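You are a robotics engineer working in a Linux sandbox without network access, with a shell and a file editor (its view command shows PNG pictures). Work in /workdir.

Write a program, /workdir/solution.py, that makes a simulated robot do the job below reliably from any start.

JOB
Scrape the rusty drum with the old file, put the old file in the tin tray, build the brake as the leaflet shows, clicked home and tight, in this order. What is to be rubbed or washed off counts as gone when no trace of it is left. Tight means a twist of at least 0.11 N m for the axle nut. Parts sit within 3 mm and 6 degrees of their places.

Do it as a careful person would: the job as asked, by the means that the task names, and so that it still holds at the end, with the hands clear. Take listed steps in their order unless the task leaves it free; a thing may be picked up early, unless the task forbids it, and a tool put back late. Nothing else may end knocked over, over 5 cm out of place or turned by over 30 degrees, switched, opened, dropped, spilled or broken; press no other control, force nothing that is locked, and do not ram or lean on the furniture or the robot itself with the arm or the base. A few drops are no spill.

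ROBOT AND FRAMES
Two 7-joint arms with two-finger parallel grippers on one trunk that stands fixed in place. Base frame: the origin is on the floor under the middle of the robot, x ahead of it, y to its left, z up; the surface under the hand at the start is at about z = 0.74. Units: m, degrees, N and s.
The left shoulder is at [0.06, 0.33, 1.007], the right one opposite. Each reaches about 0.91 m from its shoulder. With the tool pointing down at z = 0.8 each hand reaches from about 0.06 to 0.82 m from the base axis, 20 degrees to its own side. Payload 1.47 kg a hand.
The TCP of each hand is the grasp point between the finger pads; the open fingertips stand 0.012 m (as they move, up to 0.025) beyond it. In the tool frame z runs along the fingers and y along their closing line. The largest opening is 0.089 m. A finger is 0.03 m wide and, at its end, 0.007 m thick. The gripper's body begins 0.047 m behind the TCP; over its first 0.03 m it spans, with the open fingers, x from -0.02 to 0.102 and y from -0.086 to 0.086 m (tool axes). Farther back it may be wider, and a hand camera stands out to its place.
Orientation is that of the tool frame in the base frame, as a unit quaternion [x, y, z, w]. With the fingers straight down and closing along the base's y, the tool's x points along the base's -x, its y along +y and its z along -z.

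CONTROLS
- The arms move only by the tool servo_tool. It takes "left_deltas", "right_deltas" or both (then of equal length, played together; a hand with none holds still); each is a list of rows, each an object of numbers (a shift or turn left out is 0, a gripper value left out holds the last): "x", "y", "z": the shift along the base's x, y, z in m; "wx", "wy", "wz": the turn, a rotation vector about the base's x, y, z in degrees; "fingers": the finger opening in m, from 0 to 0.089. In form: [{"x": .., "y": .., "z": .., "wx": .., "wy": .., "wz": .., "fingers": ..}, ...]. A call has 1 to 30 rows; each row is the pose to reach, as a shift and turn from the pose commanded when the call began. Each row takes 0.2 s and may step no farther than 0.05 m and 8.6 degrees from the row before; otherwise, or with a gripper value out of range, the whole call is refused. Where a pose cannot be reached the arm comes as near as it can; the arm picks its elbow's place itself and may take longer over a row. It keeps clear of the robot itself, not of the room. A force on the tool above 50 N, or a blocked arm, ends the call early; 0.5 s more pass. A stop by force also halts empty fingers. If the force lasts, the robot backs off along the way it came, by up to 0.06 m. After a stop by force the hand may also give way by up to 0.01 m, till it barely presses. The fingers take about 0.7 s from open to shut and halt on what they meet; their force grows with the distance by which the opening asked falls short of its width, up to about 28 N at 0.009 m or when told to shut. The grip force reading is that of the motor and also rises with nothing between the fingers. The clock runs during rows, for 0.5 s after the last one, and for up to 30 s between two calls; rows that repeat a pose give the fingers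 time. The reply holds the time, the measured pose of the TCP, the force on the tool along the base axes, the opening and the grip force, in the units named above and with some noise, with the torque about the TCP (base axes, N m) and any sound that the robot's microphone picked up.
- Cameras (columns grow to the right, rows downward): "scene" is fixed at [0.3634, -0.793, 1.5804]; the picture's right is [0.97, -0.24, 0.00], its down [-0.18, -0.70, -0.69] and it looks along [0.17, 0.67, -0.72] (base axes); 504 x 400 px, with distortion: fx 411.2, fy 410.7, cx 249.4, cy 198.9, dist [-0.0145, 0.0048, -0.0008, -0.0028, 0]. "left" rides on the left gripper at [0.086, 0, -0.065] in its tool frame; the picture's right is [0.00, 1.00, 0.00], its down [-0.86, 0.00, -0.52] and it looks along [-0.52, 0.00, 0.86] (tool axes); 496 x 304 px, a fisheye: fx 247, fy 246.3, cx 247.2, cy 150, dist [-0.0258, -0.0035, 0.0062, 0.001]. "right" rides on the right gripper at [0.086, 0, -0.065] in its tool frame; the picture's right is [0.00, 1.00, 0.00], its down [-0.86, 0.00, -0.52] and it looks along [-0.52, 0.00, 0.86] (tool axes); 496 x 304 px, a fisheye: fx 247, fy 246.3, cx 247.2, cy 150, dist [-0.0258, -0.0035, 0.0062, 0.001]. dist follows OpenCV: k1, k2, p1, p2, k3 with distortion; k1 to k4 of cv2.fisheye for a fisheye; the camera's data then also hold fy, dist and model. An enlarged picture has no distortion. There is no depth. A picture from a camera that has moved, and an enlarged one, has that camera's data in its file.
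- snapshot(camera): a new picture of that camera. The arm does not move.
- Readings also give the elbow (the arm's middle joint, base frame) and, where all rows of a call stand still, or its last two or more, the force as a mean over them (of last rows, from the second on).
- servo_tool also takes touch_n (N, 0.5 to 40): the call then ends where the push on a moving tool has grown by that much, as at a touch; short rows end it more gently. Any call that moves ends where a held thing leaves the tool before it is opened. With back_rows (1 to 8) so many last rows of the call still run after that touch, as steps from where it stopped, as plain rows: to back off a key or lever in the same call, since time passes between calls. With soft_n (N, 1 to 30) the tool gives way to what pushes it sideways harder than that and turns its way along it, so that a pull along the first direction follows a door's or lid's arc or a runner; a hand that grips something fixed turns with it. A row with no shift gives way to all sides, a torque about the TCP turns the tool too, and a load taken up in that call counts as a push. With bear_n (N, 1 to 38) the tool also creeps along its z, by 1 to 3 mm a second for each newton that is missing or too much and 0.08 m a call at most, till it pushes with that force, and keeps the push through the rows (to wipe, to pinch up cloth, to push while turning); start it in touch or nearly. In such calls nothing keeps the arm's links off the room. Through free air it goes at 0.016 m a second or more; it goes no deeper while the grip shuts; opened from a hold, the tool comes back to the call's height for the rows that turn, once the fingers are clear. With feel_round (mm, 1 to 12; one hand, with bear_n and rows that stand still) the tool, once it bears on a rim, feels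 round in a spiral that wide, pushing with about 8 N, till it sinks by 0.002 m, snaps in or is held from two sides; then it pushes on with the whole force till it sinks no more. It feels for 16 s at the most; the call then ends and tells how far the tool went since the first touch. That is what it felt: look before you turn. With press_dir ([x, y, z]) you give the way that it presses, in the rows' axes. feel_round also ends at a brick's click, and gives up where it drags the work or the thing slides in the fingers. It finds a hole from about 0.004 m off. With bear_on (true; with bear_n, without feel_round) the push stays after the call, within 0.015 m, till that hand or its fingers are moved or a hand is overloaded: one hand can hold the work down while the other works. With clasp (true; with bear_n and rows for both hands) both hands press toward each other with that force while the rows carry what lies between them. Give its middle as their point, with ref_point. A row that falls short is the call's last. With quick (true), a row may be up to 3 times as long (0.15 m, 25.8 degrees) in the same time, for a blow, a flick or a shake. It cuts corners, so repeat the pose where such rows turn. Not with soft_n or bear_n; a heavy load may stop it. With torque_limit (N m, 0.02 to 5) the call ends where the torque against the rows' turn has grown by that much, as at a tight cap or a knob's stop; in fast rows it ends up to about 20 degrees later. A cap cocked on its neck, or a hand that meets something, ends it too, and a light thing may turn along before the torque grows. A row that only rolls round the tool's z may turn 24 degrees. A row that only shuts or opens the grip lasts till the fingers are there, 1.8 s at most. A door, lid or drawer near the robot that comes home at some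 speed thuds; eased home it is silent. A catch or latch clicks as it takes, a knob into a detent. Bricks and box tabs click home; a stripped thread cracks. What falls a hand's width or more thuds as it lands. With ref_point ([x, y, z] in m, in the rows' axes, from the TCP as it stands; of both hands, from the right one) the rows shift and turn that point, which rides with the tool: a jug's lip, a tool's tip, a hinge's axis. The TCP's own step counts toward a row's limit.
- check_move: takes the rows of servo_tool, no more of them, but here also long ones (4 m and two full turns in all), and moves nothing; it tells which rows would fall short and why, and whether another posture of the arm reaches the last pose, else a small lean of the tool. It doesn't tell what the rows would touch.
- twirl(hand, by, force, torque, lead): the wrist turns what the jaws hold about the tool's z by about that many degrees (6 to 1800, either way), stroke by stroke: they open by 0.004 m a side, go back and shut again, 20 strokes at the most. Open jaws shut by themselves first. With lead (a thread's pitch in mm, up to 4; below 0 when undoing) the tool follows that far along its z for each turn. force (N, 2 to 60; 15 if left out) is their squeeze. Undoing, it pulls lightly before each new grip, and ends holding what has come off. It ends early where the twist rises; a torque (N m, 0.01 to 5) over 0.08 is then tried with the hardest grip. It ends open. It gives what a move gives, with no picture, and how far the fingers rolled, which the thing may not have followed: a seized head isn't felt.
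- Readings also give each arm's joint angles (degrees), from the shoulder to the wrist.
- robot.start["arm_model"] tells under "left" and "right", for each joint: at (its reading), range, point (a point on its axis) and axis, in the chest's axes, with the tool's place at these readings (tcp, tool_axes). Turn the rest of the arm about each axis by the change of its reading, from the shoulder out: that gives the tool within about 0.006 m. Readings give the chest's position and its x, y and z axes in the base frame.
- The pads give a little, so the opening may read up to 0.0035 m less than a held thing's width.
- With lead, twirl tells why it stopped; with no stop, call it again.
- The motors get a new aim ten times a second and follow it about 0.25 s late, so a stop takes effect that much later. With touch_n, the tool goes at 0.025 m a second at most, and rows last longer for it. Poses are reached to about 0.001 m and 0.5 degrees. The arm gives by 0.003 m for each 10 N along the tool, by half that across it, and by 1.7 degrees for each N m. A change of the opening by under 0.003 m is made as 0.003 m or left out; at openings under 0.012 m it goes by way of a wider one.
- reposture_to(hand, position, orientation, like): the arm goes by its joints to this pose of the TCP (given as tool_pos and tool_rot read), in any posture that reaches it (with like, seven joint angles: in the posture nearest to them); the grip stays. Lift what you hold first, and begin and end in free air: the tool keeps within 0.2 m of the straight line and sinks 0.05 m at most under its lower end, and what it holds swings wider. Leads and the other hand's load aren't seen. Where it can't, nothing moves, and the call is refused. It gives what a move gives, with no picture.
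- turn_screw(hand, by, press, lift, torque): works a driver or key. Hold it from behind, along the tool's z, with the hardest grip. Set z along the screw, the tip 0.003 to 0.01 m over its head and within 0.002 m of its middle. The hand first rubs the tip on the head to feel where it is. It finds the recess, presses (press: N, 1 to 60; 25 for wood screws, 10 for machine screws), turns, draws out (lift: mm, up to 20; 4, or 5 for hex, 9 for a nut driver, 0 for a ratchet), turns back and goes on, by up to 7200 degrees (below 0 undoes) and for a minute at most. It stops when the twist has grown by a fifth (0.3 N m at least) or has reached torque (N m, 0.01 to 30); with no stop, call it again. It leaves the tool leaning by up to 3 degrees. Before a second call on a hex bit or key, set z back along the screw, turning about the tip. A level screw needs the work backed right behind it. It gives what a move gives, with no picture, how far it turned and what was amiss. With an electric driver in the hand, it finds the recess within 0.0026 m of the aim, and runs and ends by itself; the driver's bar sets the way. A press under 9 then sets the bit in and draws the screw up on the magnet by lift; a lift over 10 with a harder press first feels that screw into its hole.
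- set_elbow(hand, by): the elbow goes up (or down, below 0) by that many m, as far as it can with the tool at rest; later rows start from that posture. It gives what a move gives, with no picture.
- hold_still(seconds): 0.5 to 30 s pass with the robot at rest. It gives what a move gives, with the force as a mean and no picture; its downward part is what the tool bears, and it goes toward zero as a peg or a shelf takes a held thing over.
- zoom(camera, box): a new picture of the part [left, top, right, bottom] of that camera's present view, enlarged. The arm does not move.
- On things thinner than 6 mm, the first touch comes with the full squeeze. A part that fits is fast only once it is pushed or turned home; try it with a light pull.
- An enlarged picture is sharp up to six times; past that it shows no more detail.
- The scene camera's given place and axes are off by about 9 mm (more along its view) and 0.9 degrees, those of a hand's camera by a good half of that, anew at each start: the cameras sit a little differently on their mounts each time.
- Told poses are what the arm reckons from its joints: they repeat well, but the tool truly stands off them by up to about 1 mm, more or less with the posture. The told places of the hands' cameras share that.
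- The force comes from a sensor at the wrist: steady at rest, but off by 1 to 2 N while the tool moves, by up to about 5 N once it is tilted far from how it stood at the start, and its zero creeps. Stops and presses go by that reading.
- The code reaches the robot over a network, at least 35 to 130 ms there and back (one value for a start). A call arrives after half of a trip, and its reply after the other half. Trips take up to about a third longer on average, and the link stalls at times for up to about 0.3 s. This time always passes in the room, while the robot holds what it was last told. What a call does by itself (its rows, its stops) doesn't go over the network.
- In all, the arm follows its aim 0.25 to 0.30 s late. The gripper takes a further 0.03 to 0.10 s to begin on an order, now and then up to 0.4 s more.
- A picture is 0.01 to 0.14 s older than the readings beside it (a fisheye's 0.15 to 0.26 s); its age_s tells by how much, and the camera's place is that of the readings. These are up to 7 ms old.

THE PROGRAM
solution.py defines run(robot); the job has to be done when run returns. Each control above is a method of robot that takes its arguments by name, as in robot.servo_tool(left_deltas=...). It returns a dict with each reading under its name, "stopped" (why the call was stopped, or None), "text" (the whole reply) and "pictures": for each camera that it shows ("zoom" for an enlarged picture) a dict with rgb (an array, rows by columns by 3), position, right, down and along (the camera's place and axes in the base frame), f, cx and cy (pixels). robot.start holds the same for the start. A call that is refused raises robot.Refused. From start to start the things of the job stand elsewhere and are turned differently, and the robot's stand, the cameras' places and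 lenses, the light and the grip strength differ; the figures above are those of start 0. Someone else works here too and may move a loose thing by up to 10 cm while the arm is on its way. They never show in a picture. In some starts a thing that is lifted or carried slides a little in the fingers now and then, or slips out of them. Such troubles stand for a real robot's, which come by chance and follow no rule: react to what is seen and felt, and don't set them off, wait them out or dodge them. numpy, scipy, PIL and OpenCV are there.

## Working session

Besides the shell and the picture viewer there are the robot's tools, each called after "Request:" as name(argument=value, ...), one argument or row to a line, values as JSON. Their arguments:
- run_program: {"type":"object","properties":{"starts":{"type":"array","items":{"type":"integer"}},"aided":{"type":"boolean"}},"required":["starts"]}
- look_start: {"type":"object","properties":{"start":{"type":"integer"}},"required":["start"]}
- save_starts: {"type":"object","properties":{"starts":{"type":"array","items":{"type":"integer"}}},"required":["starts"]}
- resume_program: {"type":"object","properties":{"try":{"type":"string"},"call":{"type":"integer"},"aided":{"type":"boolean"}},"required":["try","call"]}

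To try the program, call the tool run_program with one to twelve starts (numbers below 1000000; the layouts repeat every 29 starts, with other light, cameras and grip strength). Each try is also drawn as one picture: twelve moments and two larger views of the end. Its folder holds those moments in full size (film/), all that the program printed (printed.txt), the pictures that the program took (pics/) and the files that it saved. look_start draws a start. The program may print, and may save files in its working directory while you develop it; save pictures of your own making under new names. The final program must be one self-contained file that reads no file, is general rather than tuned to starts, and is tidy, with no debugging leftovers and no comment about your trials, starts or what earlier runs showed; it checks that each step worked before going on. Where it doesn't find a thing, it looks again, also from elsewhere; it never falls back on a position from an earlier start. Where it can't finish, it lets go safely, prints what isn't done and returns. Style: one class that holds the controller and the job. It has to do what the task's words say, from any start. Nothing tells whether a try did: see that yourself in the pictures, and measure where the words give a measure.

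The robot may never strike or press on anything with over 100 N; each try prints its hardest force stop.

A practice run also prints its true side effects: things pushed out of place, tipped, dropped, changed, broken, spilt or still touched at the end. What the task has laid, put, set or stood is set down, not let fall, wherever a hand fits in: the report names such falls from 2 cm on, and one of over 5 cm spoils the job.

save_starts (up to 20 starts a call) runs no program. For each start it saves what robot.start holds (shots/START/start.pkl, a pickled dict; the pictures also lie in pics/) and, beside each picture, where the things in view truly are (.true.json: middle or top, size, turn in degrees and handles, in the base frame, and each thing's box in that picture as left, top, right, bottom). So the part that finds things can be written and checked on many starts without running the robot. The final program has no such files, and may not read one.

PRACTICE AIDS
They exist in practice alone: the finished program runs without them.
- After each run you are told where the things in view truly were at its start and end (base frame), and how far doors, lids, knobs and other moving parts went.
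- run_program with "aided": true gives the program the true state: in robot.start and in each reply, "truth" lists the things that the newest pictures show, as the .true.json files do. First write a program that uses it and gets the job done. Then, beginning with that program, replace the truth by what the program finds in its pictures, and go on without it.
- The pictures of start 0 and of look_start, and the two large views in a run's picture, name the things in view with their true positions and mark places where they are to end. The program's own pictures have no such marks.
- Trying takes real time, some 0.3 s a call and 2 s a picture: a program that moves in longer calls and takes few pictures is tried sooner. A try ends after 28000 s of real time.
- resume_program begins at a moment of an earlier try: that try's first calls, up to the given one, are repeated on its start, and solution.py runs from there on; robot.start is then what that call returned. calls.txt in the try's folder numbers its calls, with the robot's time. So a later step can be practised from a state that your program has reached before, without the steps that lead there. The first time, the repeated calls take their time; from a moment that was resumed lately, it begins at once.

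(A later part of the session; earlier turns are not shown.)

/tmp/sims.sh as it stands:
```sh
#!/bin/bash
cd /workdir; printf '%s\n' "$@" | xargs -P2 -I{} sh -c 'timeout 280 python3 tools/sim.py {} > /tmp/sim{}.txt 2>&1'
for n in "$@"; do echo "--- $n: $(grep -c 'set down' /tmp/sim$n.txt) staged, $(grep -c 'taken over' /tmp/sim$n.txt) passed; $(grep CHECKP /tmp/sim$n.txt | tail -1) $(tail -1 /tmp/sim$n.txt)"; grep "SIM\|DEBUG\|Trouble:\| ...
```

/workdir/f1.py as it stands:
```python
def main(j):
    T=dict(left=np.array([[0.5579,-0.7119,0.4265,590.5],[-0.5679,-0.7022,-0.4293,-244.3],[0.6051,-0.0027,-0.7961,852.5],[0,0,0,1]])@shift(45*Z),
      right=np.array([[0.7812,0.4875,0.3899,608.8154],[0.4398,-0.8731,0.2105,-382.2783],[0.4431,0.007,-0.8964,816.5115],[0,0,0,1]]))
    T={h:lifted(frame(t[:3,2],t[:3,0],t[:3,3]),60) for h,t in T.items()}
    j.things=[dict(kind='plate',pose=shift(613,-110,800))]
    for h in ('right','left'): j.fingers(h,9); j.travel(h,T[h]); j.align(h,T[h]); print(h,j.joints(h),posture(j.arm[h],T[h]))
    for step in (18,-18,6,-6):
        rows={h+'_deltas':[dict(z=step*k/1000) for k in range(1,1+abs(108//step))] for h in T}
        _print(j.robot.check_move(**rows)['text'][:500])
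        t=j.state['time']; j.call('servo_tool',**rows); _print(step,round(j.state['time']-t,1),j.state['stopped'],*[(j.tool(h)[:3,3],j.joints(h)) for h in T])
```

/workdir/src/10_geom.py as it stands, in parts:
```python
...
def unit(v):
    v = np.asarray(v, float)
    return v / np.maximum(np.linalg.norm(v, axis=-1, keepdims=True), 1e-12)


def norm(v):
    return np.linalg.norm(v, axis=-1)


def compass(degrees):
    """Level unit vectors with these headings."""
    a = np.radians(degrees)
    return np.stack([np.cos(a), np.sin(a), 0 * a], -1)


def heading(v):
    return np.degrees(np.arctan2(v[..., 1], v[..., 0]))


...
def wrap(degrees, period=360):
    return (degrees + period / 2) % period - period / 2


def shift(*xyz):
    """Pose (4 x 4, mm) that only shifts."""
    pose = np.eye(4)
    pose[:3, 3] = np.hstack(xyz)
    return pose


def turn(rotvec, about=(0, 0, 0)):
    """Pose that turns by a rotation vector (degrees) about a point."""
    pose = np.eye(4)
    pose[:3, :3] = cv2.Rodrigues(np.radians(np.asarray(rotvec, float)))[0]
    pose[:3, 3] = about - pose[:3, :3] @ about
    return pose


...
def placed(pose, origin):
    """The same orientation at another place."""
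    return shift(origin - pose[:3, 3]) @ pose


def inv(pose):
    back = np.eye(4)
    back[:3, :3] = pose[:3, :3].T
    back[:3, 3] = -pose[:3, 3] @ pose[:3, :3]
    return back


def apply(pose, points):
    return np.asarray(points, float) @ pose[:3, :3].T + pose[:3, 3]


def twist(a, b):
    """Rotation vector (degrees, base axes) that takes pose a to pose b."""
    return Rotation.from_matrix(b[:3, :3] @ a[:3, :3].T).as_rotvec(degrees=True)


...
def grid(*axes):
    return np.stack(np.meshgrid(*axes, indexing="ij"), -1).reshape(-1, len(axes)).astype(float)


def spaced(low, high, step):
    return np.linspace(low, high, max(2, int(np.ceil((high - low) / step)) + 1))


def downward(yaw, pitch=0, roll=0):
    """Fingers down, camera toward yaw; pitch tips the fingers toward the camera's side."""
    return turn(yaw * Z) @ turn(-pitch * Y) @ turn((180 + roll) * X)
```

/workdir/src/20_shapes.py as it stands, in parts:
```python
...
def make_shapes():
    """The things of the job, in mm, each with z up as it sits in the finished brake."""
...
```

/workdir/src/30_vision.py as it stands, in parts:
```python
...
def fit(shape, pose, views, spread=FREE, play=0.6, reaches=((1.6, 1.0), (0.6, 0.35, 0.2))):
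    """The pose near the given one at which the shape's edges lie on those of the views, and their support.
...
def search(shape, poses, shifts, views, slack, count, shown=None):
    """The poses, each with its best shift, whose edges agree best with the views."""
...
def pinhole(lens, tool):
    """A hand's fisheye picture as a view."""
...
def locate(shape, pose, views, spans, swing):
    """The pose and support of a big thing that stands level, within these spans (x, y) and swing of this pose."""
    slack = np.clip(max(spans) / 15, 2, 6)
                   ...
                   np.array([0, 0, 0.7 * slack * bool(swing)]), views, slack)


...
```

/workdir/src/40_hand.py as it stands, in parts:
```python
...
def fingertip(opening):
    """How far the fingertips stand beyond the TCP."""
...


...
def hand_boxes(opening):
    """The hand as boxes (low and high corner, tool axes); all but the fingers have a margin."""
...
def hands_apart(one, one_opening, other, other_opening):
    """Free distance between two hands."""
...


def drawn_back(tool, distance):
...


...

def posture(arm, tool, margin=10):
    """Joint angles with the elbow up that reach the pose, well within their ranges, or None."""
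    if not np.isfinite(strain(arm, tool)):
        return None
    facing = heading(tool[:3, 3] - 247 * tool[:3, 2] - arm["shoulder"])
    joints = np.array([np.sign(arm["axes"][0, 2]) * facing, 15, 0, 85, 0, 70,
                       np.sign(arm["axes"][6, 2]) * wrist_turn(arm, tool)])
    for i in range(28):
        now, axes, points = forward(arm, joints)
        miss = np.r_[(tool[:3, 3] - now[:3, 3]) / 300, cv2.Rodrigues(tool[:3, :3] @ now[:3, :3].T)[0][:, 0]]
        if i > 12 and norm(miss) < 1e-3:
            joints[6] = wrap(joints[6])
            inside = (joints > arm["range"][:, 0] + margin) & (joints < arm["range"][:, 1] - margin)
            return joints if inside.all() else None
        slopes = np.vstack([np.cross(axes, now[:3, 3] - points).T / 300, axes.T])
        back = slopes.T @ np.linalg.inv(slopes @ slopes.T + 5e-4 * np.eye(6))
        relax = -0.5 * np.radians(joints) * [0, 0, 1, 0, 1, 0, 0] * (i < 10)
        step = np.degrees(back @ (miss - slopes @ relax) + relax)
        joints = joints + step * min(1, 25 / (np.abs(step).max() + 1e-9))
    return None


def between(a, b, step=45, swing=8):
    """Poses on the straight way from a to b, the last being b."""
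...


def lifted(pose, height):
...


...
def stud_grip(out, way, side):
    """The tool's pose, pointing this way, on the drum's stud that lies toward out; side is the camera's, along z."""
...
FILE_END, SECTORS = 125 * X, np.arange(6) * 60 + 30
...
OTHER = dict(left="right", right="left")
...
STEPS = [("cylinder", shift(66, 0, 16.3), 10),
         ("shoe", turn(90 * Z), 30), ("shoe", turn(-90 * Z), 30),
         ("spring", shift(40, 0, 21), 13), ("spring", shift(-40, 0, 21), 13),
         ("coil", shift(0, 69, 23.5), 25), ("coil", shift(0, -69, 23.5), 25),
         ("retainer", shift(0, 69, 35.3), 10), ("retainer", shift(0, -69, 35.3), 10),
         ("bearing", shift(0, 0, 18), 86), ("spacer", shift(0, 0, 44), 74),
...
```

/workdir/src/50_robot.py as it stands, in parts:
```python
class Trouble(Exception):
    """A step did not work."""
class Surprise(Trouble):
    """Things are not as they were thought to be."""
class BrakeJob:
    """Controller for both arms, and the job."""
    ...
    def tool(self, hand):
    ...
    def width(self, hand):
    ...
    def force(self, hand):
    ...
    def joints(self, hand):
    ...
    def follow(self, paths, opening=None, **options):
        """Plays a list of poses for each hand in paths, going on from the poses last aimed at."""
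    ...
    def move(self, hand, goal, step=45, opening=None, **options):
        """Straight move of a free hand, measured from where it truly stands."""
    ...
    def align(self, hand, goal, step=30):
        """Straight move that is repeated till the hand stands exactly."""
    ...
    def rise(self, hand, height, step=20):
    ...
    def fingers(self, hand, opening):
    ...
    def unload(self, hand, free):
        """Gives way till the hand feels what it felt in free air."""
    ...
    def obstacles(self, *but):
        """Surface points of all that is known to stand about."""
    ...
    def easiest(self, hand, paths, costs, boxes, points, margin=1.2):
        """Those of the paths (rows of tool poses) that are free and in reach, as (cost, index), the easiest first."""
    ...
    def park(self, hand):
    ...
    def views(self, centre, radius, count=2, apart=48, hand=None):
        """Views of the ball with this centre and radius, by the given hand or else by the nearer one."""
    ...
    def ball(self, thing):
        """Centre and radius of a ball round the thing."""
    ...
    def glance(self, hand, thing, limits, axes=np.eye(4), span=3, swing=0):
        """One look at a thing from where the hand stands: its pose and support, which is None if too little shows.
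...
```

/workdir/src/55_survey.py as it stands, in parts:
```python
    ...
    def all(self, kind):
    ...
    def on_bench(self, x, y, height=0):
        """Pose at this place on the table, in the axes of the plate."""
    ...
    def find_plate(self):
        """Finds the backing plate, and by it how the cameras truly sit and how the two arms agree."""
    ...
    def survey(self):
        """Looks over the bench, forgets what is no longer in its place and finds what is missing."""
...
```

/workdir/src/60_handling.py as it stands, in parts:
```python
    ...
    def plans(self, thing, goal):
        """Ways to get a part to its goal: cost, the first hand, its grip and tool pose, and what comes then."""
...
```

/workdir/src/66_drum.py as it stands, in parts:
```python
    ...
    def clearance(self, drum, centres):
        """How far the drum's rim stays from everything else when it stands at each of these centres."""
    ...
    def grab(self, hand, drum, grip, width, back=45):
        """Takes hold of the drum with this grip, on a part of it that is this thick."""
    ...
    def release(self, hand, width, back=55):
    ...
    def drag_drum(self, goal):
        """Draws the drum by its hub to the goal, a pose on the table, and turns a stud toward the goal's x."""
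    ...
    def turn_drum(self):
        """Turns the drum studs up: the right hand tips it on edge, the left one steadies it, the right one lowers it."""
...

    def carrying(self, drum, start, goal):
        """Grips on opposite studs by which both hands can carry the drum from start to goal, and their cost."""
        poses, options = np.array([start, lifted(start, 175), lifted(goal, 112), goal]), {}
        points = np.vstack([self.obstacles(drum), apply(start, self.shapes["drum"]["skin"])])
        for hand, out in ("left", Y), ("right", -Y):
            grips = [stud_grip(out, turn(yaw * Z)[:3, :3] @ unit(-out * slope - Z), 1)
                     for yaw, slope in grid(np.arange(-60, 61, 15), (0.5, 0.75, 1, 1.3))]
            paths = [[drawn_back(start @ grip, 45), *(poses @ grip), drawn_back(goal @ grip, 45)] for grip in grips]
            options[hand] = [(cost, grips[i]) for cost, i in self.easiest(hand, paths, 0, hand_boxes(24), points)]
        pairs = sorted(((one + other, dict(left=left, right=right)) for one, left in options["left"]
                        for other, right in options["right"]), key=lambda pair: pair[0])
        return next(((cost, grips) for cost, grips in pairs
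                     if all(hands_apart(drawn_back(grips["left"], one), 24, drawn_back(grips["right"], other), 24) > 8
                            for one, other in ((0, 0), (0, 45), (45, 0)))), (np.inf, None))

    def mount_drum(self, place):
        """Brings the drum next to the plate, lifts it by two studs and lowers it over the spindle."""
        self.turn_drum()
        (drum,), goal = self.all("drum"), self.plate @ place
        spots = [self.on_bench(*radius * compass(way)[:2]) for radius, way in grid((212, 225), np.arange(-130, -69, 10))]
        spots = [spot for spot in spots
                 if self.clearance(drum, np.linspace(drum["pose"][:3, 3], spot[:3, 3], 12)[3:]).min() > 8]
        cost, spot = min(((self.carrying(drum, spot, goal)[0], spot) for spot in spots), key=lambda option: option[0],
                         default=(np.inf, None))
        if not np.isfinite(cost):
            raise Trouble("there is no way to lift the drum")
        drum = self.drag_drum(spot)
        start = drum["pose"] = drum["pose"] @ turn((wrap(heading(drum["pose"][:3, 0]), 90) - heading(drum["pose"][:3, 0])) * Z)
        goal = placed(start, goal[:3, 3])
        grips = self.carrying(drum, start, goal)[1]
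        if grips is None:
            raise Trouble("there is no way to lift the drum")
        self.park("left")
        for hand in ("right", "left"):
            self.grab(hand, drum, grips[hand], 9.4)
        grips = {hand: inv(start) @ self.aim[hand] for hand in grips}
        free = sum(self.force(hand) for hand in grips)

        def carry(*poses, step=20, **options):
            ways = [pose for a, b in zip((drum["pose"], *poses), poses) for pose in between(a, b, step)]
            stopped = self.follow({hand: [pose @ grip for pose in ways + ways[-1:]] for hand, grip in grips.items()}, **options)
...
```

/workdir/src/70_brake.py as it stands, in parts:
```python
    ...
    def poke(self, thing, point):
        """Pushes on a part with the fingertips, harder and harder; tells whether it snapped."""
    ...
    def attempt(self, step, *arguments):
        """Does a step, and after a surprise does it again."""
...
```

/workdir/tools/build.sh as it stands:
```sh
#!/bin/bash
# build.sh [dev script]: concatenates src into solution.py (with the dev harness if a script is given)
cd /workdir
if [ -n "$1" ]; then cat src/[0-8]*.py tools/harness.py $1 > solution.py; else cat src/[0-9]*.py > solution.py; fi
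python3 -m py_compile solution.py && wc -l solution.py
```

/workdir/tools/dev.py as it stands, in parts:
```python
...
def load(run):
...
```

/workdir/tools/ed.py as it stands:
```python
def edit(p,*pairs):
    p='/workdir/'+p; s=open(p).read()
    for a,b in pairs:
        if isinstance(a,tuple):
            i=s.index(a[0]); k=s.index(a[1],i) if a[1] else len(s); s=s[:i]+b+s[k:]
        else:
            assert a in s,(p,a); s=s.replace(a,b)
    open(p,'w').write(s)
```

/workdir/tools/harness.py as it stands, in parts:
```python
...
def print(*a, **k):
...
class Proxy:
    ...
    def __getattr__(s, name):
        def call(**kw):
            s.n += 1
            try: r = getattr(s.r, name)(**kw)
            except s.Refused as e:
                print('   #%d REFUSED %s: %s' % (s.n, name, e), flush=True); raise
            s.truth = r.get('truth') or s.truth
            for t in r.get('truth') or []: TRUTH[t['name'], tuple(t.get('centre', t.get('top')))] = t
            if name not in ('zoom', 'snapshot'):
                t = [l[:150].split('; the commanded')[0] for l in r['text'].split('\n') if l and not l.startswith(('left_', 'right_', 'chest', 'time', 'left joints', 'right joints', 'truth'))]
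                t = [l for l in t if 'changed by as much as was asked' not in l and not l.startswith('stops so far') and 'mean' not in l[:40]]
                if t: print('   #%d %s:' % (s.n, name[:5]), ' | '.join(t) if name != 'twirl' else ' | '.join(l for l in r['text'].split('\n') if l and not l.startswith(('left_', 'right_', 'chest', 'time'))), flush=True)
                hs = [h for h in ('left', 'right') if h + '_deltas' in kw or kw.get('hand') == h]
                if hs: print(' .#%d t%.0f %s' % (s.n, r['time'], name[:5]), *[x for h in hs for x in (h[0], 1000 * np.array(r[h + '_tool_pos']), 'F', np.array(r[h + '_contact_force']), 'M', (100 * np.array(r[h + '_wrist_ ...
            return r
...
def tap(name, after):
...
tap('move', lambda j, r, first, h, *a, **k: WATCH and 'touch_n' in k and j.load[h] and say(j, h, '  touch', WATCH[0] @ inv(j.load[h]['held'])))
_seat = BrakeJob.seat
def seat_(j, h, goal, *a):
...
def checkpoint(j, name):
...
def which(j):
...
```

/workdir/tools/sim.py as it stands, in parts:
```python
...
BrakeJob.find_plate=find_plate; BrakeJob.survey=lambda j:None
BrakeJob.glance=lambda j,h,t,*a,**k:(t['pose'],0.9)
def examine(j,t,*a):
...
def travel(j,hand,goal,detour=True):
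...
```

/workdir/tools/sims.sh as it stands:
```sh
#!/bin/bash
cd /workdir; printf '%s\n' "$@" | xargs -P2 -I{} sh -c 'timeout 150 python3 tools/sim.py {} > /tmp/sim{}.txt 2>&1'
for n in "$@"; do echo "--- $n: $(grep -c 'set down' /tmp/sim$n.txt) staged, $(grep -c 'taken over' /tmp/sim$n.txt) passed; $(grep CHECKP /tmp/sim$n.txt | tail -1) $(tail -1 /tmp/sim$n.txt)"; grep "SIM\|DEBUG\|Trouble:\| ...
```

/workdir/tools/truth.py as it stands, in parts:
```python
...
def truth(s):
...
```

```bash
cd /workdir; sed -i "s/if name not in ('zoom', 'snapshot'):/if name not in ('zoom', 'snapshot', 'check_move'):/" tools/harness.py; tools/build.sh f1.py; cat runs/036_start5/detail.txt | cut -c1-200 | head -20
```

```text
2162 solution.py
 .#1 t2 servo r [ 320.7 -224.6 1212. ] F [ 0.   0.1 -0.2] M [-2  0  0] w9.1 g0 n1 
 .#2 t4 repos r [ 609.  -382.5  876.7] F [ 0.9 -0.7  0.2] M [6 9 6] w9.1 g0 n0 
 .#3 t5 servo r [ 608.9 -382.1  876.6] F [ 0.6 -0.2 -0.2] M [3 7 5] w9.1 g0 n2 
 .#4 t6 servo r [ 608.2 -382.4  876.8] F [ 0.6 -0.2  0. ] M [3 8 4] w9.1 g0 n2 
 .#5 t7 servo r [ 609.1 -382.3  875.8] F [ 0.7 -0.5 -0.1] M [6 8 7] w9.1 g0 n2 
right [-19.1  11.9  11.5 126.   32.8  24.4 -65.7] [-19.4  11.8  11.8 126.   32.8  24.5 -65.5]
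 .#6 t9 servo l [ 380.9   91.1 1164. ] F [-0.1  0.1 -0.2] M [-2 -1  1] w9.1 g0 n1 
 .#7 t12 repos l [ 609.3 -264.2  990.5] F [ 0.8 -1.2  0.6] M [18 15  3] w9.1 g0 n0 
 .#8 t14 servo l [ 609.8 -263.1  876. ] F [ 1.  -0.9  0.2] M [13 15  1] w9.1 g0 n5 
 .#9 t15 servo l [ 609.9 -263.2  876.2] F [ 1.1 -1.   0.2] M [14 17  0] w9.1 g0 n2 
 .#10 t16 servo l [ 610.4 -264.1  877.2] F [ 1.1 -1.4  0.2] M [19 17  3] w9.1 g0 n2 
 .#11 t17 servo l [ 608.9 -263.6  877.3] F [ 1.3 -0.7  0. ] M [ 9 17 -2] w9.1 g0 n2 
left [48.5 53.2 -1.7 68.3 -0.9 21.4  3.2] [48.4 53.4 -1.6 68.  -1.  21.4  3.2]
   #12 check: every row is in reach
Traceback (most recent call last):
  File "solution.py", line 2142, in run
    try: main(j)
  File "solution.py", line 2161, in main
    _print(j.robot.check_move(**rows)['text'][:500])
  File "solution.py", line 2071, in call
```

Request:
run_program(
  starts=[5],
)

```text
start 5: the program ran to its end; ended at 30 s after 17 calls; force stops 0; side effects: none; picture: runs/037_start5/film.png
truly, at the start (base frame, m): old file middle [0.412, -0.131, 0.752], turned -81.0 degrees; rusty drum middle [0.644, -0.377, 0.776], turned -20.0 degrees; tray top [0.411, -0.459, 0.744], turned -97.0 degrees; new brake shoe middle [0.402, 0.119, 0.755], turned -146.0 degrees; hold-down spring middle [0.785, 0.366, 0.747], turned 120.0 degrees; wheel bearing middle [0.642, 0.478, 0.746], turned 153.0 degrees; new brake shoe middle [0.755, 0.016, 0.755], turned -154.0 degrees; hold-down spring middle [0.575, 0.407, 0.747], turned 118.0 degrees; wheel bearing middle [0.637, 0.336, 0.758], turned 167.0 degrees; bearing spacer middle [0.424, 0.279, 0.772], turned -117.0 degrees; wheel cylinder middle [0.603, 0.252, 0.763], turned -58.0 degrees; return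 spring middle [0.704, 0.206, 0.757], turned 13.0 degrees; spring retainer middle [0.368, 0.263, 0.744], turned -23.0 degrees; return spring middle [0.75, 0.278, 0.757], turned 179.0 degrees; spring retainer middle [0.48, 0.276, 0.756], turned -111.0 degrees; axle nut middle [0.695, 0.353, 0.758], turned 180.0 degrees
truly, at the end (base frame, m): old file middle [0.412, -0.131, 0.752], turned -81.0 degrees; rusty drum middle [0.644, -0.377, 0.776], turned -20.0 degrees; tray top [0.411, -0.459, 0.744], turned -97.0 degrees; new brake shoe middle [0.402, 0.119, 0.755], turned -146.0 degrees; hold-down spring middle [0.785, 0.366, 0.747], turned 120.0 degrees; wheel bearing middle [0.642, 0.478, 0.746], turned 153.0 degrees; new brake shoe middle [0.755, 0.016, 0.755], turned -154.0 degrees; hold-down spring middle [0.575, 0.407, 0.747], turned 118.0 degrees; wheel bearing middle [0.637, 0.336, 0.758], turned 167.0 degrees; bearing spacer middle [0.424, 0.279, 0.772], turned -117.0 degrees; wheel cylinder middle [0.603, 0.252, 0.763], turned -58.0 degrees; return spring middle [0.704, 0.206, 0.757], turned 13.0 degrees; spring retainer middle [0.368, 0.263, 0.744], turned -23.0 degrees; return spring middle [0.75, 0.278, 0.757], turned 179.0 degrees; spring retainer middle [0.48, 0.276, 0.756], turned -111.0 degrees; axle nut middle [0.695, 0.353, 0.758], turned 180.0 degrees
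every row is in reach
18 1.9 None (array([ 609.9, -262.8,  984.8]), array([48. , 46.9, -1. , 61.3, -1.4, 34.9,  3.2])) (array([ 608.9, -382.1,  983.7]), array([-18.5,   1.8,   8.7, 119.8,  25.1,  39.8, -55.9]))
every row is in reach
-18 2.0 None (array([ 610.3, -263.3,  878.4]), array([48. , 53.3, -1.1, 68.1, -2. , 21.3,  4. ])) (array([ 609.3, -382.1,  875.9]), array([-18.2,  11.9,  10.6, 125.9,  33.9,  24.4, -66.5]))
every row is in reach
6 4.3 None (array([ 609.2, -263.5,  985.2]), array([47.8, 46.6, -0.5, 61.8, -2.1, 34.3,  3.6])) (array([ 609.2, -382.2,  984.7]), array([-18. ,   1.8,   8.1, 119.7,  25.1,  39.9, -55.9]))
every row is in reach
-6 4.4 None (array([ 609.8, -263.2,  877.1]), array([47.8, 53.3, -0.7, 68.2, -2.7, 21.3,  4.5])) (array([ 609.2, -381.8,  875.8]), array([-17.7,  11.8,  10.1, 126. ,  34.1,  24.4, -66.6]))

[] M [11 17 -1] w9.1 g0 n18 r [ 609.2 -381.8  875.8] F [ 0.6 -0.1 -0.4] M [4 5 4] w9.1 g0 n18
```

```bash
cd /workdir; cat > /tmp/a.py <<'E'
exec(open('/workdir/tools/dev.py').read())
from truth import truth
PL=pickle.load(open('plates.pkl','rb'))
for n in range(20):
    t={x['name']:x for x in truth(n)}
    tr=t.get('tray') or t.get('tin tray'); dr=t.get('rusty drum')
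    p=np.array(PL[n][0]) if n in PL else None
    print(n,p,'L %.0f'%norm(p+(0,-158)-(60,330)) if p is not None else '', tr and (1000*np.array(tr.get('top',tr.get('centre')))[:2]-(p if p is not None else 0),tr['yaw']), dr and 1000*np.array(dr['centre'][:2])-(p if p is not None else 0))
E
python3 /tmp/a.py
```

```text
0 [613.9 -60.6] L 780 (array([-161.9, -256.4]), -91.0) [  32.1 -237.4]
1 [612.4  39.7] L 711 (array([-154.4, -323.7]), -110.0) [  88.6 -202.7]
2 [561.9 -59.6] L 743 (array([-147.9, -355.4]), -79.0) [  80.1 -351.4]
3 [613.9 -60.4] L 779 (array([-217.9, -335.6]), -86.0) [  27.1 -290.6]
4 [513.  -59.5] L 711 (array([-175. , -302.5]), -97.0) [  53.  -289.5]
5 [ 613.5 -110.2] L 815 (array([-202.5, -348.8]), -97.0) [  30.5 -266.8]
6 [513.2  40.1] L 637 (array([-179.2, -350.1]), -86.0) [  39.8 -242.1]
7 [562.4  39.1] L 674 (array([-184.4, -281.1]), -89.0) [  14.6 -315.1]
8 [612.9 -60.2] L 779 (array([-203.9, -307.8]), -93.0) [ -15.9 -260.8]
9 [664.2  90.9] L 723 (array([-200.2, -322.9]), -81.0) [  77.8 -227.9]
10 [ 562.8 -110.5] L 782 (array([-163.8, -374.5]), -93.0) [  53.2 -314.5]
11 None  (array([ 473., -306.]), -88.0) [ 664. -154.]
12 None  (array([ 348., -262.]), -95.0) [ 554. -203.]
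13 None  (array([ 421., -379.]), -97.0) [ 667. -373.]
14 None  (array([ 384., -359.]), -92.0) [ 602. -295.]
15 None  (array([ 326., -347.]), -84.0) [ 584. -345.]
16 None  (array([ 426., -358.]), -84.0) [ 674. -374.]
17 None  (array([ 337., -294.]), -77.0) [ 576. -287.]
18 None  (array([ 348., -423.]), -92.0) [ 570. -367.]
19 None  (array([ 414., -446.]), -103.0) [ 651. -379.]
```

```bash
cd /workdir; cat > /tmp/a.py <<'E'
exec(open('/workdir/tools/ed.py').read())
edit('src/40_hand.py',
("def posture(arm, tool, margin=10):","def posture(arm, tool, margin=10, swivel=0):"),
("relax = -0.5 * np.radians(joints) * [0, 0, 1, 0, 1, 0, 0] * (i < 10)","relax = 0.5 * np.radians(swivel - joints) * [0, 0, 1, 0, not swivel, 0, 0] * (i < 10)"))
E
python3 /tmp/a.py
cat > f2.py <<'E'
def main(j):
    j.find_plate()
    n=which(j); h='left' if n==5 else 'right'; arm=j.arm[h]
    pin=apply(j.plate,(0,-69 if h=='left' else 69,30)); out=heading(pin-arm['shoulder'])
    j.park(OTHER[h])
    for lean,sw in ((17,0),(17,45),(17,-45),(37,0)):
        T=placed(downward(out,lean),pin)@shift(0,0,10-fingertip(4))
        q=posture(arm,lifted(T,60),5,sw)
        if q is None: _print('no posture',lean,sw); continue
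        j.fingers(h,20); j.travel(h,lifted(T,60))
        try: j.call('reposture_to',hand=h,position=((lifted(T,60)[:3,3]-j.bias[h])/1000).tolist(),orientation=Rotation.from_matrix(T[:3,:3]).as_quat().tolist(),like=q.tolist())
        except j.robot.Refused as e: _print('refused',lean,sw); continue
        j.align(h,lifted(T,20)); j.move(h,T,touch_n=4); j.fingers(h,0); z0=j.tool(h)[2,3]; F0=j.force(h)
        _print(lean,sw,j.joints(h),'w',round(j.width(h),1)); r=[]
        for k in range(7):
            j.follow({h:[lifted(j.aim[h],1.5)]*3}); r.append('%.1f/%.1f'%(j.tool(h)[2,3]-z0,(F0-j.force(h))[2]))
        _print('  ',*r); print(j.joints(h))
        j.follow({h:[T]*2}); j.fingers(h,20); j.rise(h,60)
E
tools/build.sh f2.py
```

```text
2170 solution.py
```

Request:
run_program(
  starts=[5,9],
)

```text
start 5: the program ran to its end; ended at 159 s after 106 calls; force stops 0; side effects: none; picture: runs/038_start5/film.png
truly, at the start (base frame, m): old file middle [0.412, -0.131, 0.752], turned -81.0 degrees; rusty drum middle [0.644, -0.377, 0.776], turned -20.0 degrees; tray top [0.411, -0.459, 0.744], turned -97.0 degrees; new brake shoe middle [0.402, 0.119, 0.755], turned -146.0 degrees; hold-down spring middle [0.785, 0.366, 0.747], turned 120.0 degrees; wheel bearing middle [0.642, 0.478, 0.746], turned 153.0 degrees; new brake shoe middle [0.755, 0.016, 0.755], turned -154.0 degrees; hold-down spring middle [0.575, 0.407, 0.747], turned 118.0 degrees; wheel bearing middle [0.637, 0.336, 0.758], turned 167.0 degrees; bearing spacer middle [0.424, 0.279, 0.772], turned -117.0 degrees; wheel cylinder middle [0.603, 0.252, 0.763], turned -58.0 degrees; return spring middle [0.704, 0.206, 0.757], turned 13.0 degrees; spring retainer middle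 [0.368, 0.263, 0.744], turned -23.0 degrees; return spring middle [0.75, 0.278, 0.757], turned 179.0 degrees; spring retainer middle [0.48, 0.276, 0.756], turned -111.0 degrees; axle nut middle [0.695, 0.353, 0.758], turned 180.0 degrees
truly, at the end (base frame, m): old file middle [0.412, -0.131, 0.752], turned -81.0 degrees; rusty drum middle [0.644, -0.377, 0.776], turned -20.0 degrees; tray top [0.411, -0.459, 0.744], turned -97.0 degrees; new brake shoe middle [0.402, 0.119, 0.755], turned -146.0 degrees; hold-down spring middle [0.785, 0.366, 0.747], turned 120.0 degrees; wheel bearing middle [0.642, 0.478, 0.746], turned 153.0 degrees; new brake shoe middle [0.755, 0.016, 0.755], turned -154.0 degrees; hold-down spring middle [0.575, 0.407, 0.747], turned 118.0 degrees; wheel bearing middle [0.637, 0.336, 0.758], turned 167.0 degrees; bearing spacer middle [0.424, 0.279, 0.772], turned -117.0 degrees; wheel cylinder middle [0.603, 0.252, 0.763], turned -58.0 degrees; return spring middle [0.704, 0.206, 0.757], turned 13.0 degrees; spring retainer middle [0.368, 0.263, 0.744], turned -23.0 degrees; return spring middle [0.75, 0.278, 0.757], turned 179.0 degrees; spring retainer middle [0.48, 0.276, 0.756], turned -111.0 degrees; axle nut middle [0.695, 0.353, 0.758], turned 180.0 degrees
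17 0 [41.7 51.9  1.4 65.4 -1.2 45.7 -0.1] w 4.0
   0.0/1.7 0.0/6.5 0.0/9.6 0.0/12.6 0.0/13.7 0.0/15.8 0.0/16.9
17 45 [ 22.4  57.7  35.6  63.6 -37.6  51.3  17.1] w 4.0
   0.0/2.0 0.0/6.5 0.0/10.1 0.0/13.1 0.0/14.6 0.0/17.0 0.0/18.1
17 -45 [ 62.3  57.4 -34.6  63.6  36.1  51.1 -16.4] w 4.0
   0.0/2.1 0.0/6.9 0.0/10.4 0.1/13.6 0.1/15.1 0.1/17.3 0.1/18.4
37 0 [42.  41.7  0.6 92.1 -1.1  9.3  0.7] w 2.9
   0.0/2.8 0.0/3.7 0.0/5.8 0.0/6.9 0.0/9.3 0.0/10.1 0.1/12.4

[] .#106 t159 servo l [ 606.  -172.8  901.5] F [ 1.5 -1.   0.1] M [15 21 -2] w19.5 g0 n3

start 9: the program ran to its end; ended at 148 s after 106 calls; force stops 0; side effects: none; picture: runs/038_start9/film.png
truly, at the start (base frame, m): old file middle [0.447, 0.072, 0.752], turned -98.0 degrees; rusty drum middle [0.742, -0.137, 0.776], turned -73.0 degrees; tray top [0.464, -0.232, 0.744], turned -81.0 degrees; new brake shoe middle [0.558, 0.256, 0.755], turned 154.0 degrees; wheel bearing middle [0.431, 0.457, 0.746], turned 96.0 degrees; new brake shoe middle [0.835, 0.215, 0.755], turned -3.0 degrees; wheel bearing middle [0.436, 0.384, 0.746], turned 74.0 degrees; bearing spacer middle [0.673, 0.265, 0.76], turned -101.0 degrees; wheel cylinder middle [0.633, 0.553, 0.763], turned -86.0 degrees; return spring middle [0.443, 0.559, 0.745], turned -79.0 degrees; spring retainer middle [0.589, 0.346, 0.744], turned -64.0 degrees; return spring middle [0.75, 0.38, 0.757], turned -100.0 degrees; spring retainer middle [0.677, 0.501, 0.756], turned 110.0 degrees; axle nut middle [0.656, 0.441, 0.758], turned 27.0 degrees; grease cap middle [0.836, 0.39, 0.764], turned 48.0 degrees; tin tray middle [0.464, -0.232, 0.75], turned -81.0 degrees
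truly, at the end (base frame, m): old file middle [0.447, 0.072, 0.752], turned -98.0 degrees; rusty drum middle [0.742, -0.137, 0.776], turned -73.0 degrees; tray top [0.464, -0.232, 0.744], turned -81.0 degrees; new brake shoe middle [0.558, 0.256, 0.755], turned 154.0 degrees; hold-down spring middle [0.701, 0.593, 0.747], turned 65.0 degrees; wheel bearing middle [0.431, 0.457, 0.746], turned 96.0 degrees; new brake shoe middle [0.835, 0.215, 0.755], turned -3.0 degrees; hold-down spring middle [0.646, 0.339, 0.747], turned -32.0 degrees; wheel bearing middle [0.436, 0.384, 0.746], turned 74.0 degrees; bearing spacer middle [0.673, 0.265, 0.76], turned -101.0 degrees; wheel cylinder middle [0.633, 0.553, 0.763], turned -86.0 degrees; return spring middle [0.443, 0.559, 0.745], turned -79.0 degrees; spring retainer middle [0.589, 0.346, 0.744], turned -64.0 degrees; return spring middle [0.75, 0.38, 0.757], turned -100.0 degrees; spring retainer middle [0.677, 0.501, 0.756], turned 110.0 degrees; axle nut middle [0.656, 0.441, 0.758], turned 27.0 degrees
17 0 [38.6 58.8  0.9 53.  -1.2 51.   1. ] w 4.0
   0.0/3.5 0.0/6.8 0.0/11.1 0.0/12.4 0.0/14.5 0.0/15.5 0.0/16.2
17 45 [ 22.7  64.9  37.3  49.6 -39.2  57.7  13.9] w 4.0
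   0.0/1.8 0.0/6.4 0.0/9.9 0.0/12.9 0.0/14.1 0.0/16.7 0.0/16.6
17 -45 [ 54.8  64.5 -35.7  49.7  37.2  57.3 -13.8] w 4.0
   0.0/1.6 0.0/3.9 0.0/5.0 0.0/7.2 0.0/8.4 0.0/10.8 0.1/11.8
37 0 [39.1 45.2 -0.2 84.6  0.7 13.1 -0.4] w 0.0
   0.9/0.8 2.7/0.8 4.0/1.2 5.9/0.9 6.8/0.8 8.6/0.7 9.6/0.9

[] .#106 t148 servo r [655.  150.7 904. ] F [ 0.   0.  -0.3] M [ 1 -3 -2] w20.0 g0 n3
```

```bash
cd /workdir; cat > /tmp/a.py <<'E'
exec(open('/workdir/tools/ed.py').read())
edit('src/40_hand.py',
("def posture(arm, tool, margin=10, swivel=0):","def posture(arm, tool, margin=10):"),
("relax = 0.5 * np.radians(swivel - joints) * [0, 0, 1, 0, not swivel, 0, 0] * (i < 10)","relax = -0.5 * np.radians(joints) * [0, 0, 1, 0, 1, 0, 0] * (i < 10)"))
edit('src/66_drum.py',(("    def carrying(self",None),'''    def carrying(self, drum, start, goal):
        """Grips on opposite studs by which both hands can carry the drum from start to goal, and their cost."""
        poses, options = np.array([start, lifted(start, 175), lifted(goal, 112), goal]), {}
        points = np.vstack([self.obstacles(drum), apply(start, self.shapes["drum"]["skin"])])
        for hand, out in ("left", Y), ("right", -Y):
            grips = np.array([stud_grip(out, turn(yaw * Z)[:3, :3] @ unit(-out * slope - Z), 1)
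                              for yaw, slope in grid(np.arange(-60, 61, 15), (0.5, 0.75, 1, 1.3))])
            paths = np.array([[drawn_back(start @ grip, 45), *(poses @ grip), drawn_back(goal @ grip, 45)] for grip in grips])
            lever = norm((drawn_back(paths, 110)[..., :3, 3] - self.arm[hand]["shoulder"])[..., :2]).max(1)
            options[hand] = [(cost, grips[i]) for cost, i in self.easiest(
                hand, paths, (np.maximum(lever - 650, 0) / 40) ** 2, hand_boxes(24), points)]
        pairs = sorted(((one + other, dict(left=left, right=right)) for one, left in options["left"]
                        for other, right in options["right"]), key=lambda pair: pair[0])
        return next(((cost, grips) for cost, grips in pairs
                     if all(hands_apart(drawn_back(grips["left"], one), 24, drawn_back(grips["right"], other), 24) > 8
                            for one, other in ((0, 0), (0, 45), (45, 0)))), (np.inf, None))

    def carry(self, drum, goal, step=6, **options):
        """Takes the drum, which both hands hold, straight to the goal, slowly enough for a stretched arm to keep up."""
        way, grips = between(drum["pose"], goal, step), {hand: inv(drum["pose"]) @ aim for hand, aim in self.aim.items()}
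        self.follow({hand: [pose @ grip for pose in way] for hand, grip in grips.items()}, **options)
        drum["pose"] = placed(goal, np.mean([apply(self.aim[hand], inv(grip)[:3, 3]) for hand, grip in grips.items()], 0))

    def check_carried(self, drum):
        """Looks with both cameras how the drum truly hangs."""
        seen = [self.glance(hand, drum, (3, 3, 4, 2, 2, 2), span=8) for hand in self.arm]
        steps = [np.r_[(pose - drum["pose"])[:3, 3], twist(drum["pose"], pose)] for pose, borne in seen if (borne or 0) > 0.45]
        if steps:
            step = np.mean(steps, 0)
            drum["pose"] = shift(step[:3]) @ turn(step[3:], drum["pose"][:3, 3]) @ drum["pose"]

    def lower_drum(self, drum, goal):
        """Lowers the carried drum over the spindle, and feels about wherever it comes to rest early."""
        for height in (98, 98, 50):
            self.carry(drum, lifted(goal, height))
            self.check_carried(drum)
        self.carry(drum, lifted(goal, 40))
        offsets, lowest = [], np.inf
        while True:
            self.carry(drum, placed(goal, np.r_[drum["pose"][:2, 3], goal[2, 3] - 4]), 4, touch_n=8)
            short = (drum["pose"] - goal)[2, 3]
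            if short < lowest - 2:
                centre, lowest = drum["pose"][:3, 3].copy(), short
                offsets = [radius * compass(way) for radius, way in grid((1.2, 2.4), (0, 180, 90, 270, 45, 225, 135, 315))]
            if short < 3.5 or not offsets:
                return short < 3.5
            self.carry(drum, placed(goal, centre + offsets.pop(0) + 3 * Z))

    def mount_drum(self, place):
        """Brings the drum next to the plate, lifts it by two studs and sets it on."""
        self.turn_drum()
        (drum,), goal = self.all("drum"), self.plate @ place
        spots = [self.on_bench(*radius * compass(way)[:2]) for radius, way in grid((212, 225), np.arange(-130, -69, 10))]
        spots = [spot for spot in spots if self.clearance(drum, np.linspace(spot[:3, 3], drum["pose"][:3, 3], 12)).min()
                 > min(8, self.clearance(drum, drum["pose"][:3, 3]) - 1) and self.clearance(drum, spot[:3, 3]) > 8]
        cost, spot = min(((self.carrying(drum, spot, goal)[0], spot) for spot in spots), key=lambda option: option[0],
                         default=(np.inf, None))
        if np.isfinite(cost):
            drum = self.drag_drum(spot)
        start = drum["pose"] = drum["pose"] @ turn((wrap(heading(drum["pose"][:3, 0]), 90) - heading(drum["pose"][:3, 0])) * Z)
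        goal = placed(start, goal[:3, 3])
        grips = self.carrying(drum, start, goal)[1]
        if grips is None:
            raise Trouble("there is no way to lift the drum")
        self.park("left")
        for hand in ("right", "left"):
            self.grab(hand, drum, grips[hand], 9.4)
        free = {hand: self.force(hand) for hand in grips}
        self.carry(drum, lifted(start, 15), 3)
        self.carry(drum, lifted(start, 175))
        self.carry(drum, lifted(goal, 112))
        seated = self.lower_drum(drum, goal)
        if not seated:
            for pose in lifted(goal, 112), lifted(start, 175), lifted(start, 20):
                self.carry(drum, pose)
            self.carry(drum, lifted(start, -10), 4, touch_n=8)
        self.carry(drum, lifted(drum["pose"], -3), 1)
        for hand in grips:
            self.unload(hand, free[hand])
        for hand in grips:
            self.release(hand, 9.4)
        drum["pose"] = goal if seated else start
        if not seated:
            raise Surprise("the drum does not go on")
        drum["fixed"] = True
'''))
edit('tools/harness.py',("_seat = BrakeJob.seat","""tap('carry', lambda j, r, first, d, goal, *a, **k: print('   carried', (d['pose'] - j.plate)[:3, 3], 'lag', *[(j.tool(h) - j.aim[h])[:3, 3] for h in j.arm], 'F', *[j.force(h) for h in j.arm], 'w %.1f %.1f' % tuple(j.width(h) for h in j.arm)))
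_seat = BrakeJob.seat"""))
E
python3 /tmp/a.py
cat > a6.py <<'E'
def main(j):
    n=which(j); mode='C' if n in (1,2,12,13) else 'A' if n in (5,10,14,15) else 'E'
    print('MODE',mode)
    j.find_plate(); j.survey(); checkpoint(j,'s')
    if mode=='C':
        old=BrakeJob.scrape_sector
        BrakeJob.scrape_sector=lambda j,d,az,c:old(j,d,az,dict(zip(SECTORS,np.roll([40,32,26,20,16,12],n)))[az])
        j.attempt(j.scrape_drum); checkpoint(j,'t')
        j.attempt(j.stow_file); checkpoint(j,'d')
    j.attempt(j.turn_drum)
    if n in (5,14):
        oc=BrakeJob.carry
        def carry(j,d,goal,step=6,**k):
            oc(j,d,goal,step,**k)
            if step==3:
                for s in (6,10,14,18):
                    print('stress',s); oc(j,d,lifted(goal,3*s),s); oc(j,d,goal,6)
                j.check_carried(d)
        BrakeJob.carry=carry
    for k in dict(C=range(9,12),A=range(9,15),E=range(15))[mode]:
        kind,place,height=STEPS[k]; checkpoint(j,str(k))
        j.attempt(j.mount_drum,place) if kind=='drum' else j.attempt(j.mount_part,kind,place,height)
        if kind=='drum':
            d=j.all('drum')[0]; vs=j.views(j.plate[:3,3]+40*Z,115,2,30,'right'); p,sh=fit(j.shapes['drum'],d['pose'],vs); print('drum at',(p-j.plate)[:3,3],twist(d['pose'],p),sh.mean())
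            if n%2: j.poke(d,apply(d['pose'],(-28,-28,45.5)))
    checkpoint(j,'e')
    j.views(j.plate[:3,3]+40*Z,115,2)
E
sed -i 's/^BrakeJob.glance=lambda/BrakeJob.check_carried=lambda j,d:None\nBrakeJob.glance=lambda/; s/Sim.twirl=lambda s,\*\*k:dict(s.st,text=.rose.)/Sim.twirl=lambda s,**k:dict(s.st,stopped="torque")/' tools/sim.py
tools/build.sh a6.py; tools/sims.sh 0 1 5 10
```

```text
2187 solution.py
--- 0: 1 staged, 0 passed; == CHECKPOINT 2 call 124 t170 cpu 13
sol.Trouble: there is no way to take the shoe
--- 1: 0 staged, 1 passed; == CHECKPOINT e call 302 t714 cpu 17
SIM: unreachable right [ 670.6 -150.5  926.4]
--- 5: 1 staged, 0 passed; == CHECKPOINT e call 248 t381 cpu 20
SIM: unreachable right [ 590.9 -625.   850.9]
--- 10: 0 staged, 0 passed; == CHECKPOINT e call 210 t323 cpu 19
```

```bash
cd /workdir; tail -22 /tmp/sim0.txt | cut -c1-150; grep -B4 -A2 "SIM" /tmp/sim1.txt | cut -c1-150 | head -20
```

```text
#99 t141   touch right off [ 0.  0. -3.] [0. 0. 0.] F [0. 0. 0.] w 54.0
#99 t141   unloaded right off [ 0.  0. -3.] [0. 0. 0.] F [0. 0. 0.] w 54.0
   poked cylinder True
== CHECKPOINT 1 call 108 t151
#116 t161 picked shoe lean 0 right [476.  135.2 814. ] F [0. 0. 0.] w 7.3
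#122 t169   touch right off [ 0.  0. -3.] [0. 0. 0.] F [0. 0. 0.] w 7.3
#122 t169   unloaded right off [ 0.  0. -3.] [0. 0. 0.] F [0. 0. 0.] w 7.3
== CHECKPOINT 2 call 124 t170
Traceback (most recent call last):
  File "/workdir/solution.py", line 2150, in run
    try: main(j)
  File "/workdir/solution.py", line 2182, in main
    j.attempt(j.mount_drum,place) if kind=='drum' else j.attempt(j.mount_part,kind,place,height)
  File "/workdir/solution.py", line 2037, in attempt
    return step(*arguments)
  File "/workdir/solution.py", line 1999, in mount_part
    hand, goal = self.fetch(kind, self.plate @ place)
  File "/workdir/solution.py", line 1593, in fetch
    raise Trouble("there is no way to take the " + kind)
sol.Trouble: there is no way to take the shoe

cpu 13
== CHECKPOINT t call 140 t456
== CHECKPOINT d call 159 t480
#171 t494 grabbed right off [0. 0. 0.] [ 0. -0.  0.] F [0. 0. 0.] w 7.3
#179 t510 grabbed left off [0. 0. 0.] [-0.  0.  0.] F [0. 0. 0.] w 9.4
SIM: unreachable right [ 670.6 -150.5  926.4]
#189 t524 grabbed right off [0. 0. 0.] [ 0. -0.  0.] F [0. 0. 0.] w 9.4
== CHECKPOINT 9 call 204 t548
```

```bash
cd /workdir; cat > /tmp/s.py <<'E'
def main(j):
    j.find_plate()
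    for t in j.things: _print(t['kind'],t['pose'][:3,3],j.ball(t)[0])
    for th in j.all('shoe'):
        for h in j.arm:
            b,w=j.options(h,'shoe',th['pose'],j.obstacles(th),9)
            _print(h,np.isfinite(b).sum(),sum(w(i)[1] is not None for i in range(len(b)) if np.isfinite(b[i])))
        for place in (turn(90*Z),turn(-90*Z)): _print([(round(p[0],1),p[1],list(p[4])) for p in j.plans(th,j.plate@place)])
E
tools/build.sh /tmp/s.py; python3 tools/sim.py 0
```

```text
2168 solution.py
plate [613.9 -60.6 800. ] [613.6 -60.6 792.7]
block [ 417.9 -119.6  740. ] [ 417.9 -119.6  745. ]
board [593.9 324.4 740. ] [530.6 335.9 754.9]
leaflet [ 860.  -170.5  740. ] [ 944.5 -161.3  851.8]
nut [701.  71. 746.] [701.   71.  744.5]
spacer [554. 305. 772.] [554. 305. 772.]
cap [541.  197.  765.6] [540.9 199.7 765.6]
coil [382.  384.  746.2] [382.  384.  746.2]
shoe [520.  62. 740.] [518.8 130.1 755. ]
shoe [805.8 420.2 740. ] [873.  409.6 755. ]
file [381.  27. 752.] [382.2   5.8 752. ]
spring [625.2 375.5 756.4] [625.1 372.7 756.4]
spring [610.8 475.5 744.4] [608.4 473.9 744.4]
drum [ 646. -298.  813.] [ 646.  -298.   779.4]
retainer [818. 184. 744.] [818. 184. 744.]
tray [ 452. -317.  740.] [ 452.  -317.   750.5]
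tray [ 452. -317.  740.] [ 452.  -317.   750.5]
bearing [719. 141. 746.] [719. 141. 746.]
bearing [748. 273. 758.] [748. 273. 758.]
cylinder [380.6 226.6 751.1] [382.9 226.  750.9]
coil [618.  480.4 746.2] [618.  480.4 746.2]
retainer [695.2 534.2 744. ] [695.2 534.2 744. ]
left 136 113
right 128 116
[(np.float64(1.3), 'left', ['place']), (np.float64(1.3), 'right', ['place'])]
[(np.float64(2.0), 'left', ['place']), (np.float64(1.5), 'right', ['place'])]
left 0 0
right 0 0
[]
[]
cpu 7
```

```bash
cd /workdir; cat > /tmp/a.py <<'E'
exec(open('/workdir/tools/dev.py').read())
from truth import truth
PL=pickle.load(open('plates.pkl','rb')); S=make_shapes(); print(PL[0])
for n in range(11,20):
    st=pickle.load(open(f'shots/{n}/start.pkl','rb')); vs=[]
    for h in('left','right'):
        T=shift(1000*np.array(st[h+'_tool_pos'])); T[:3,:3]=Rotation.from_quat(st[h+'_tool_rot']).as_matrix(); vs.append(pinhole(st['pictures'][h],T))
    t0=time.time(); p=search(S['plate'],[shift(600,0,800)],grid(spaced(-200,200,4),spaced(-250,250,4),(-20,0,20)),vs,6,1)[0]
    q=np.round((p[:2,3]-(13,-10))/50)*50+(13,-10)
    sh=locate(S['leaflet'],shift(*(q+(270,-30)),740),vs,(100,190),18)
    PL[n]=(q,np.r_[sh[0][:2,3]-q,heading(sh[0][:3,0])]); print(n,p[:3,3],PL[n],round(sh[1],2),round(time.time()-t0,1))
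pickle.dump(PL,open('plates.pkl','wb'))
for n in range(20):
    ts=[(round(norm(1000*np.array(t.get('centre',t.get('top')))[:2]-(60,330))),t['name'][-8:]) for t in truth(n) if t['name'] not in('rusty drum','tray','tin tray')]
    print(n,sorted(ts)[::-1][:3])
E
python3 /tmp/a.py
```

```text
((np.float64(613.9), np.float64(-60.6)), (np.float64(246.1), np.float64(-109.9), np.float64(6.2)))
11 [608.  38. 800.] (array([613.,  40.]), array([245.4016,  13.4078,   4.6581])) 0.77 2.1
12 [512.  30. 800.] (array([513.,  40.]), array([240.6883, -85.8679, -14.3533])) 0.35 2.1
13 [608. -58. 800.] (array([613., -60.]), array([275.8997,   8.2408,  -1.0365])) 0.44 2.2
14 [564. -10. 800.] (array([563., -10.]), array([262.7211,  81.9674,  -0.3679])) 0.64 2.2
15 [520. -62. 780.] (array([513., -60.]), array([249.7053,   0.6543,  -3.0931])) 0.4 2.2
16 [ 624. -110.  780.] (array([ 613., -110.]), array([247.8563, -38.3398,   3.5356])) 0.45 2.2
17 [520.  34. 800.] (array([513.,  40.]), array([247.1834, -55.9824,  -2.8733])) 0.54 2.4
18 [ 544. -110.  820.] (array([ 563., -110.]), array([265.4802, -57.9333,  -0.9517])) 0.58 2.1
19 [ 564. -110.  800.] (array([ 563., -110.]), array([261.2149,  -3.4778,   0.5564])) 0.59 2.2
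0 [(808, 'ake shoe'), (772, 'retainer'), (691, 'axle nut')]
1 [(784, ' bearing'), (752, 'axle nut'), (706, 'ake shoe')]
2 [(777, ' bearing'), (722, 'retainer'), (596, 'cylinder')]
3 [(770, ' bearing'), (693, 'ake shoe'), (652, 'n spring')]
4 [(667, 'n spring'), (653, 'g spacer'), (642, 'cylinder')]
5 [(763, 'ake shoe'), (726, 'n spring'), (692, 'n spring')]
6 [(683, 'cylinder'), (611, 'ake shoe'), (504, ' bearing')]
7 [(767, ' bearing'), (668, 'ake shoe'), (629, 'axle nut')]
8 [(747, 'n spring'), (731, ' bearing'), (709, 'ake shoe')]
9 [(783, 'ake shoe'), (778, 'ease cap'), (692, 'n spring')]
10 [(774, 'retainer'), (691, 'ake shoe'), (560, 'cylinder')]
11 [(854, ' bearing'), (818, 'retainer'), (744, 'n spring')]
12 [(668, ' bearing'), (649, 'ake shoe'), (618, ' bearing')]
13 [(749, 'axle nut'), (741, 'ease cap'), (721, ' bearing')]
14 [(755, 'ake shoe'), (722, 'ease cap'), (660, 'g spacer')]
15 [(746, 'ake shoe'), (719, 'retainer'), (707, 'retainer')]
16 [(840, ' bearing'), (732, 'ake shoe'), (639, 'ease cap')]
17 [(665, ' bearing'), (644, 'cylinder'), (560, 'retainer')]
18 [(811, 'retainer'), (735, 'cylinder'), (662, 'g spacer')]
19 [(809, ' bearing'), (694, 'cylinder'), (679, 'g spacer')]
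```

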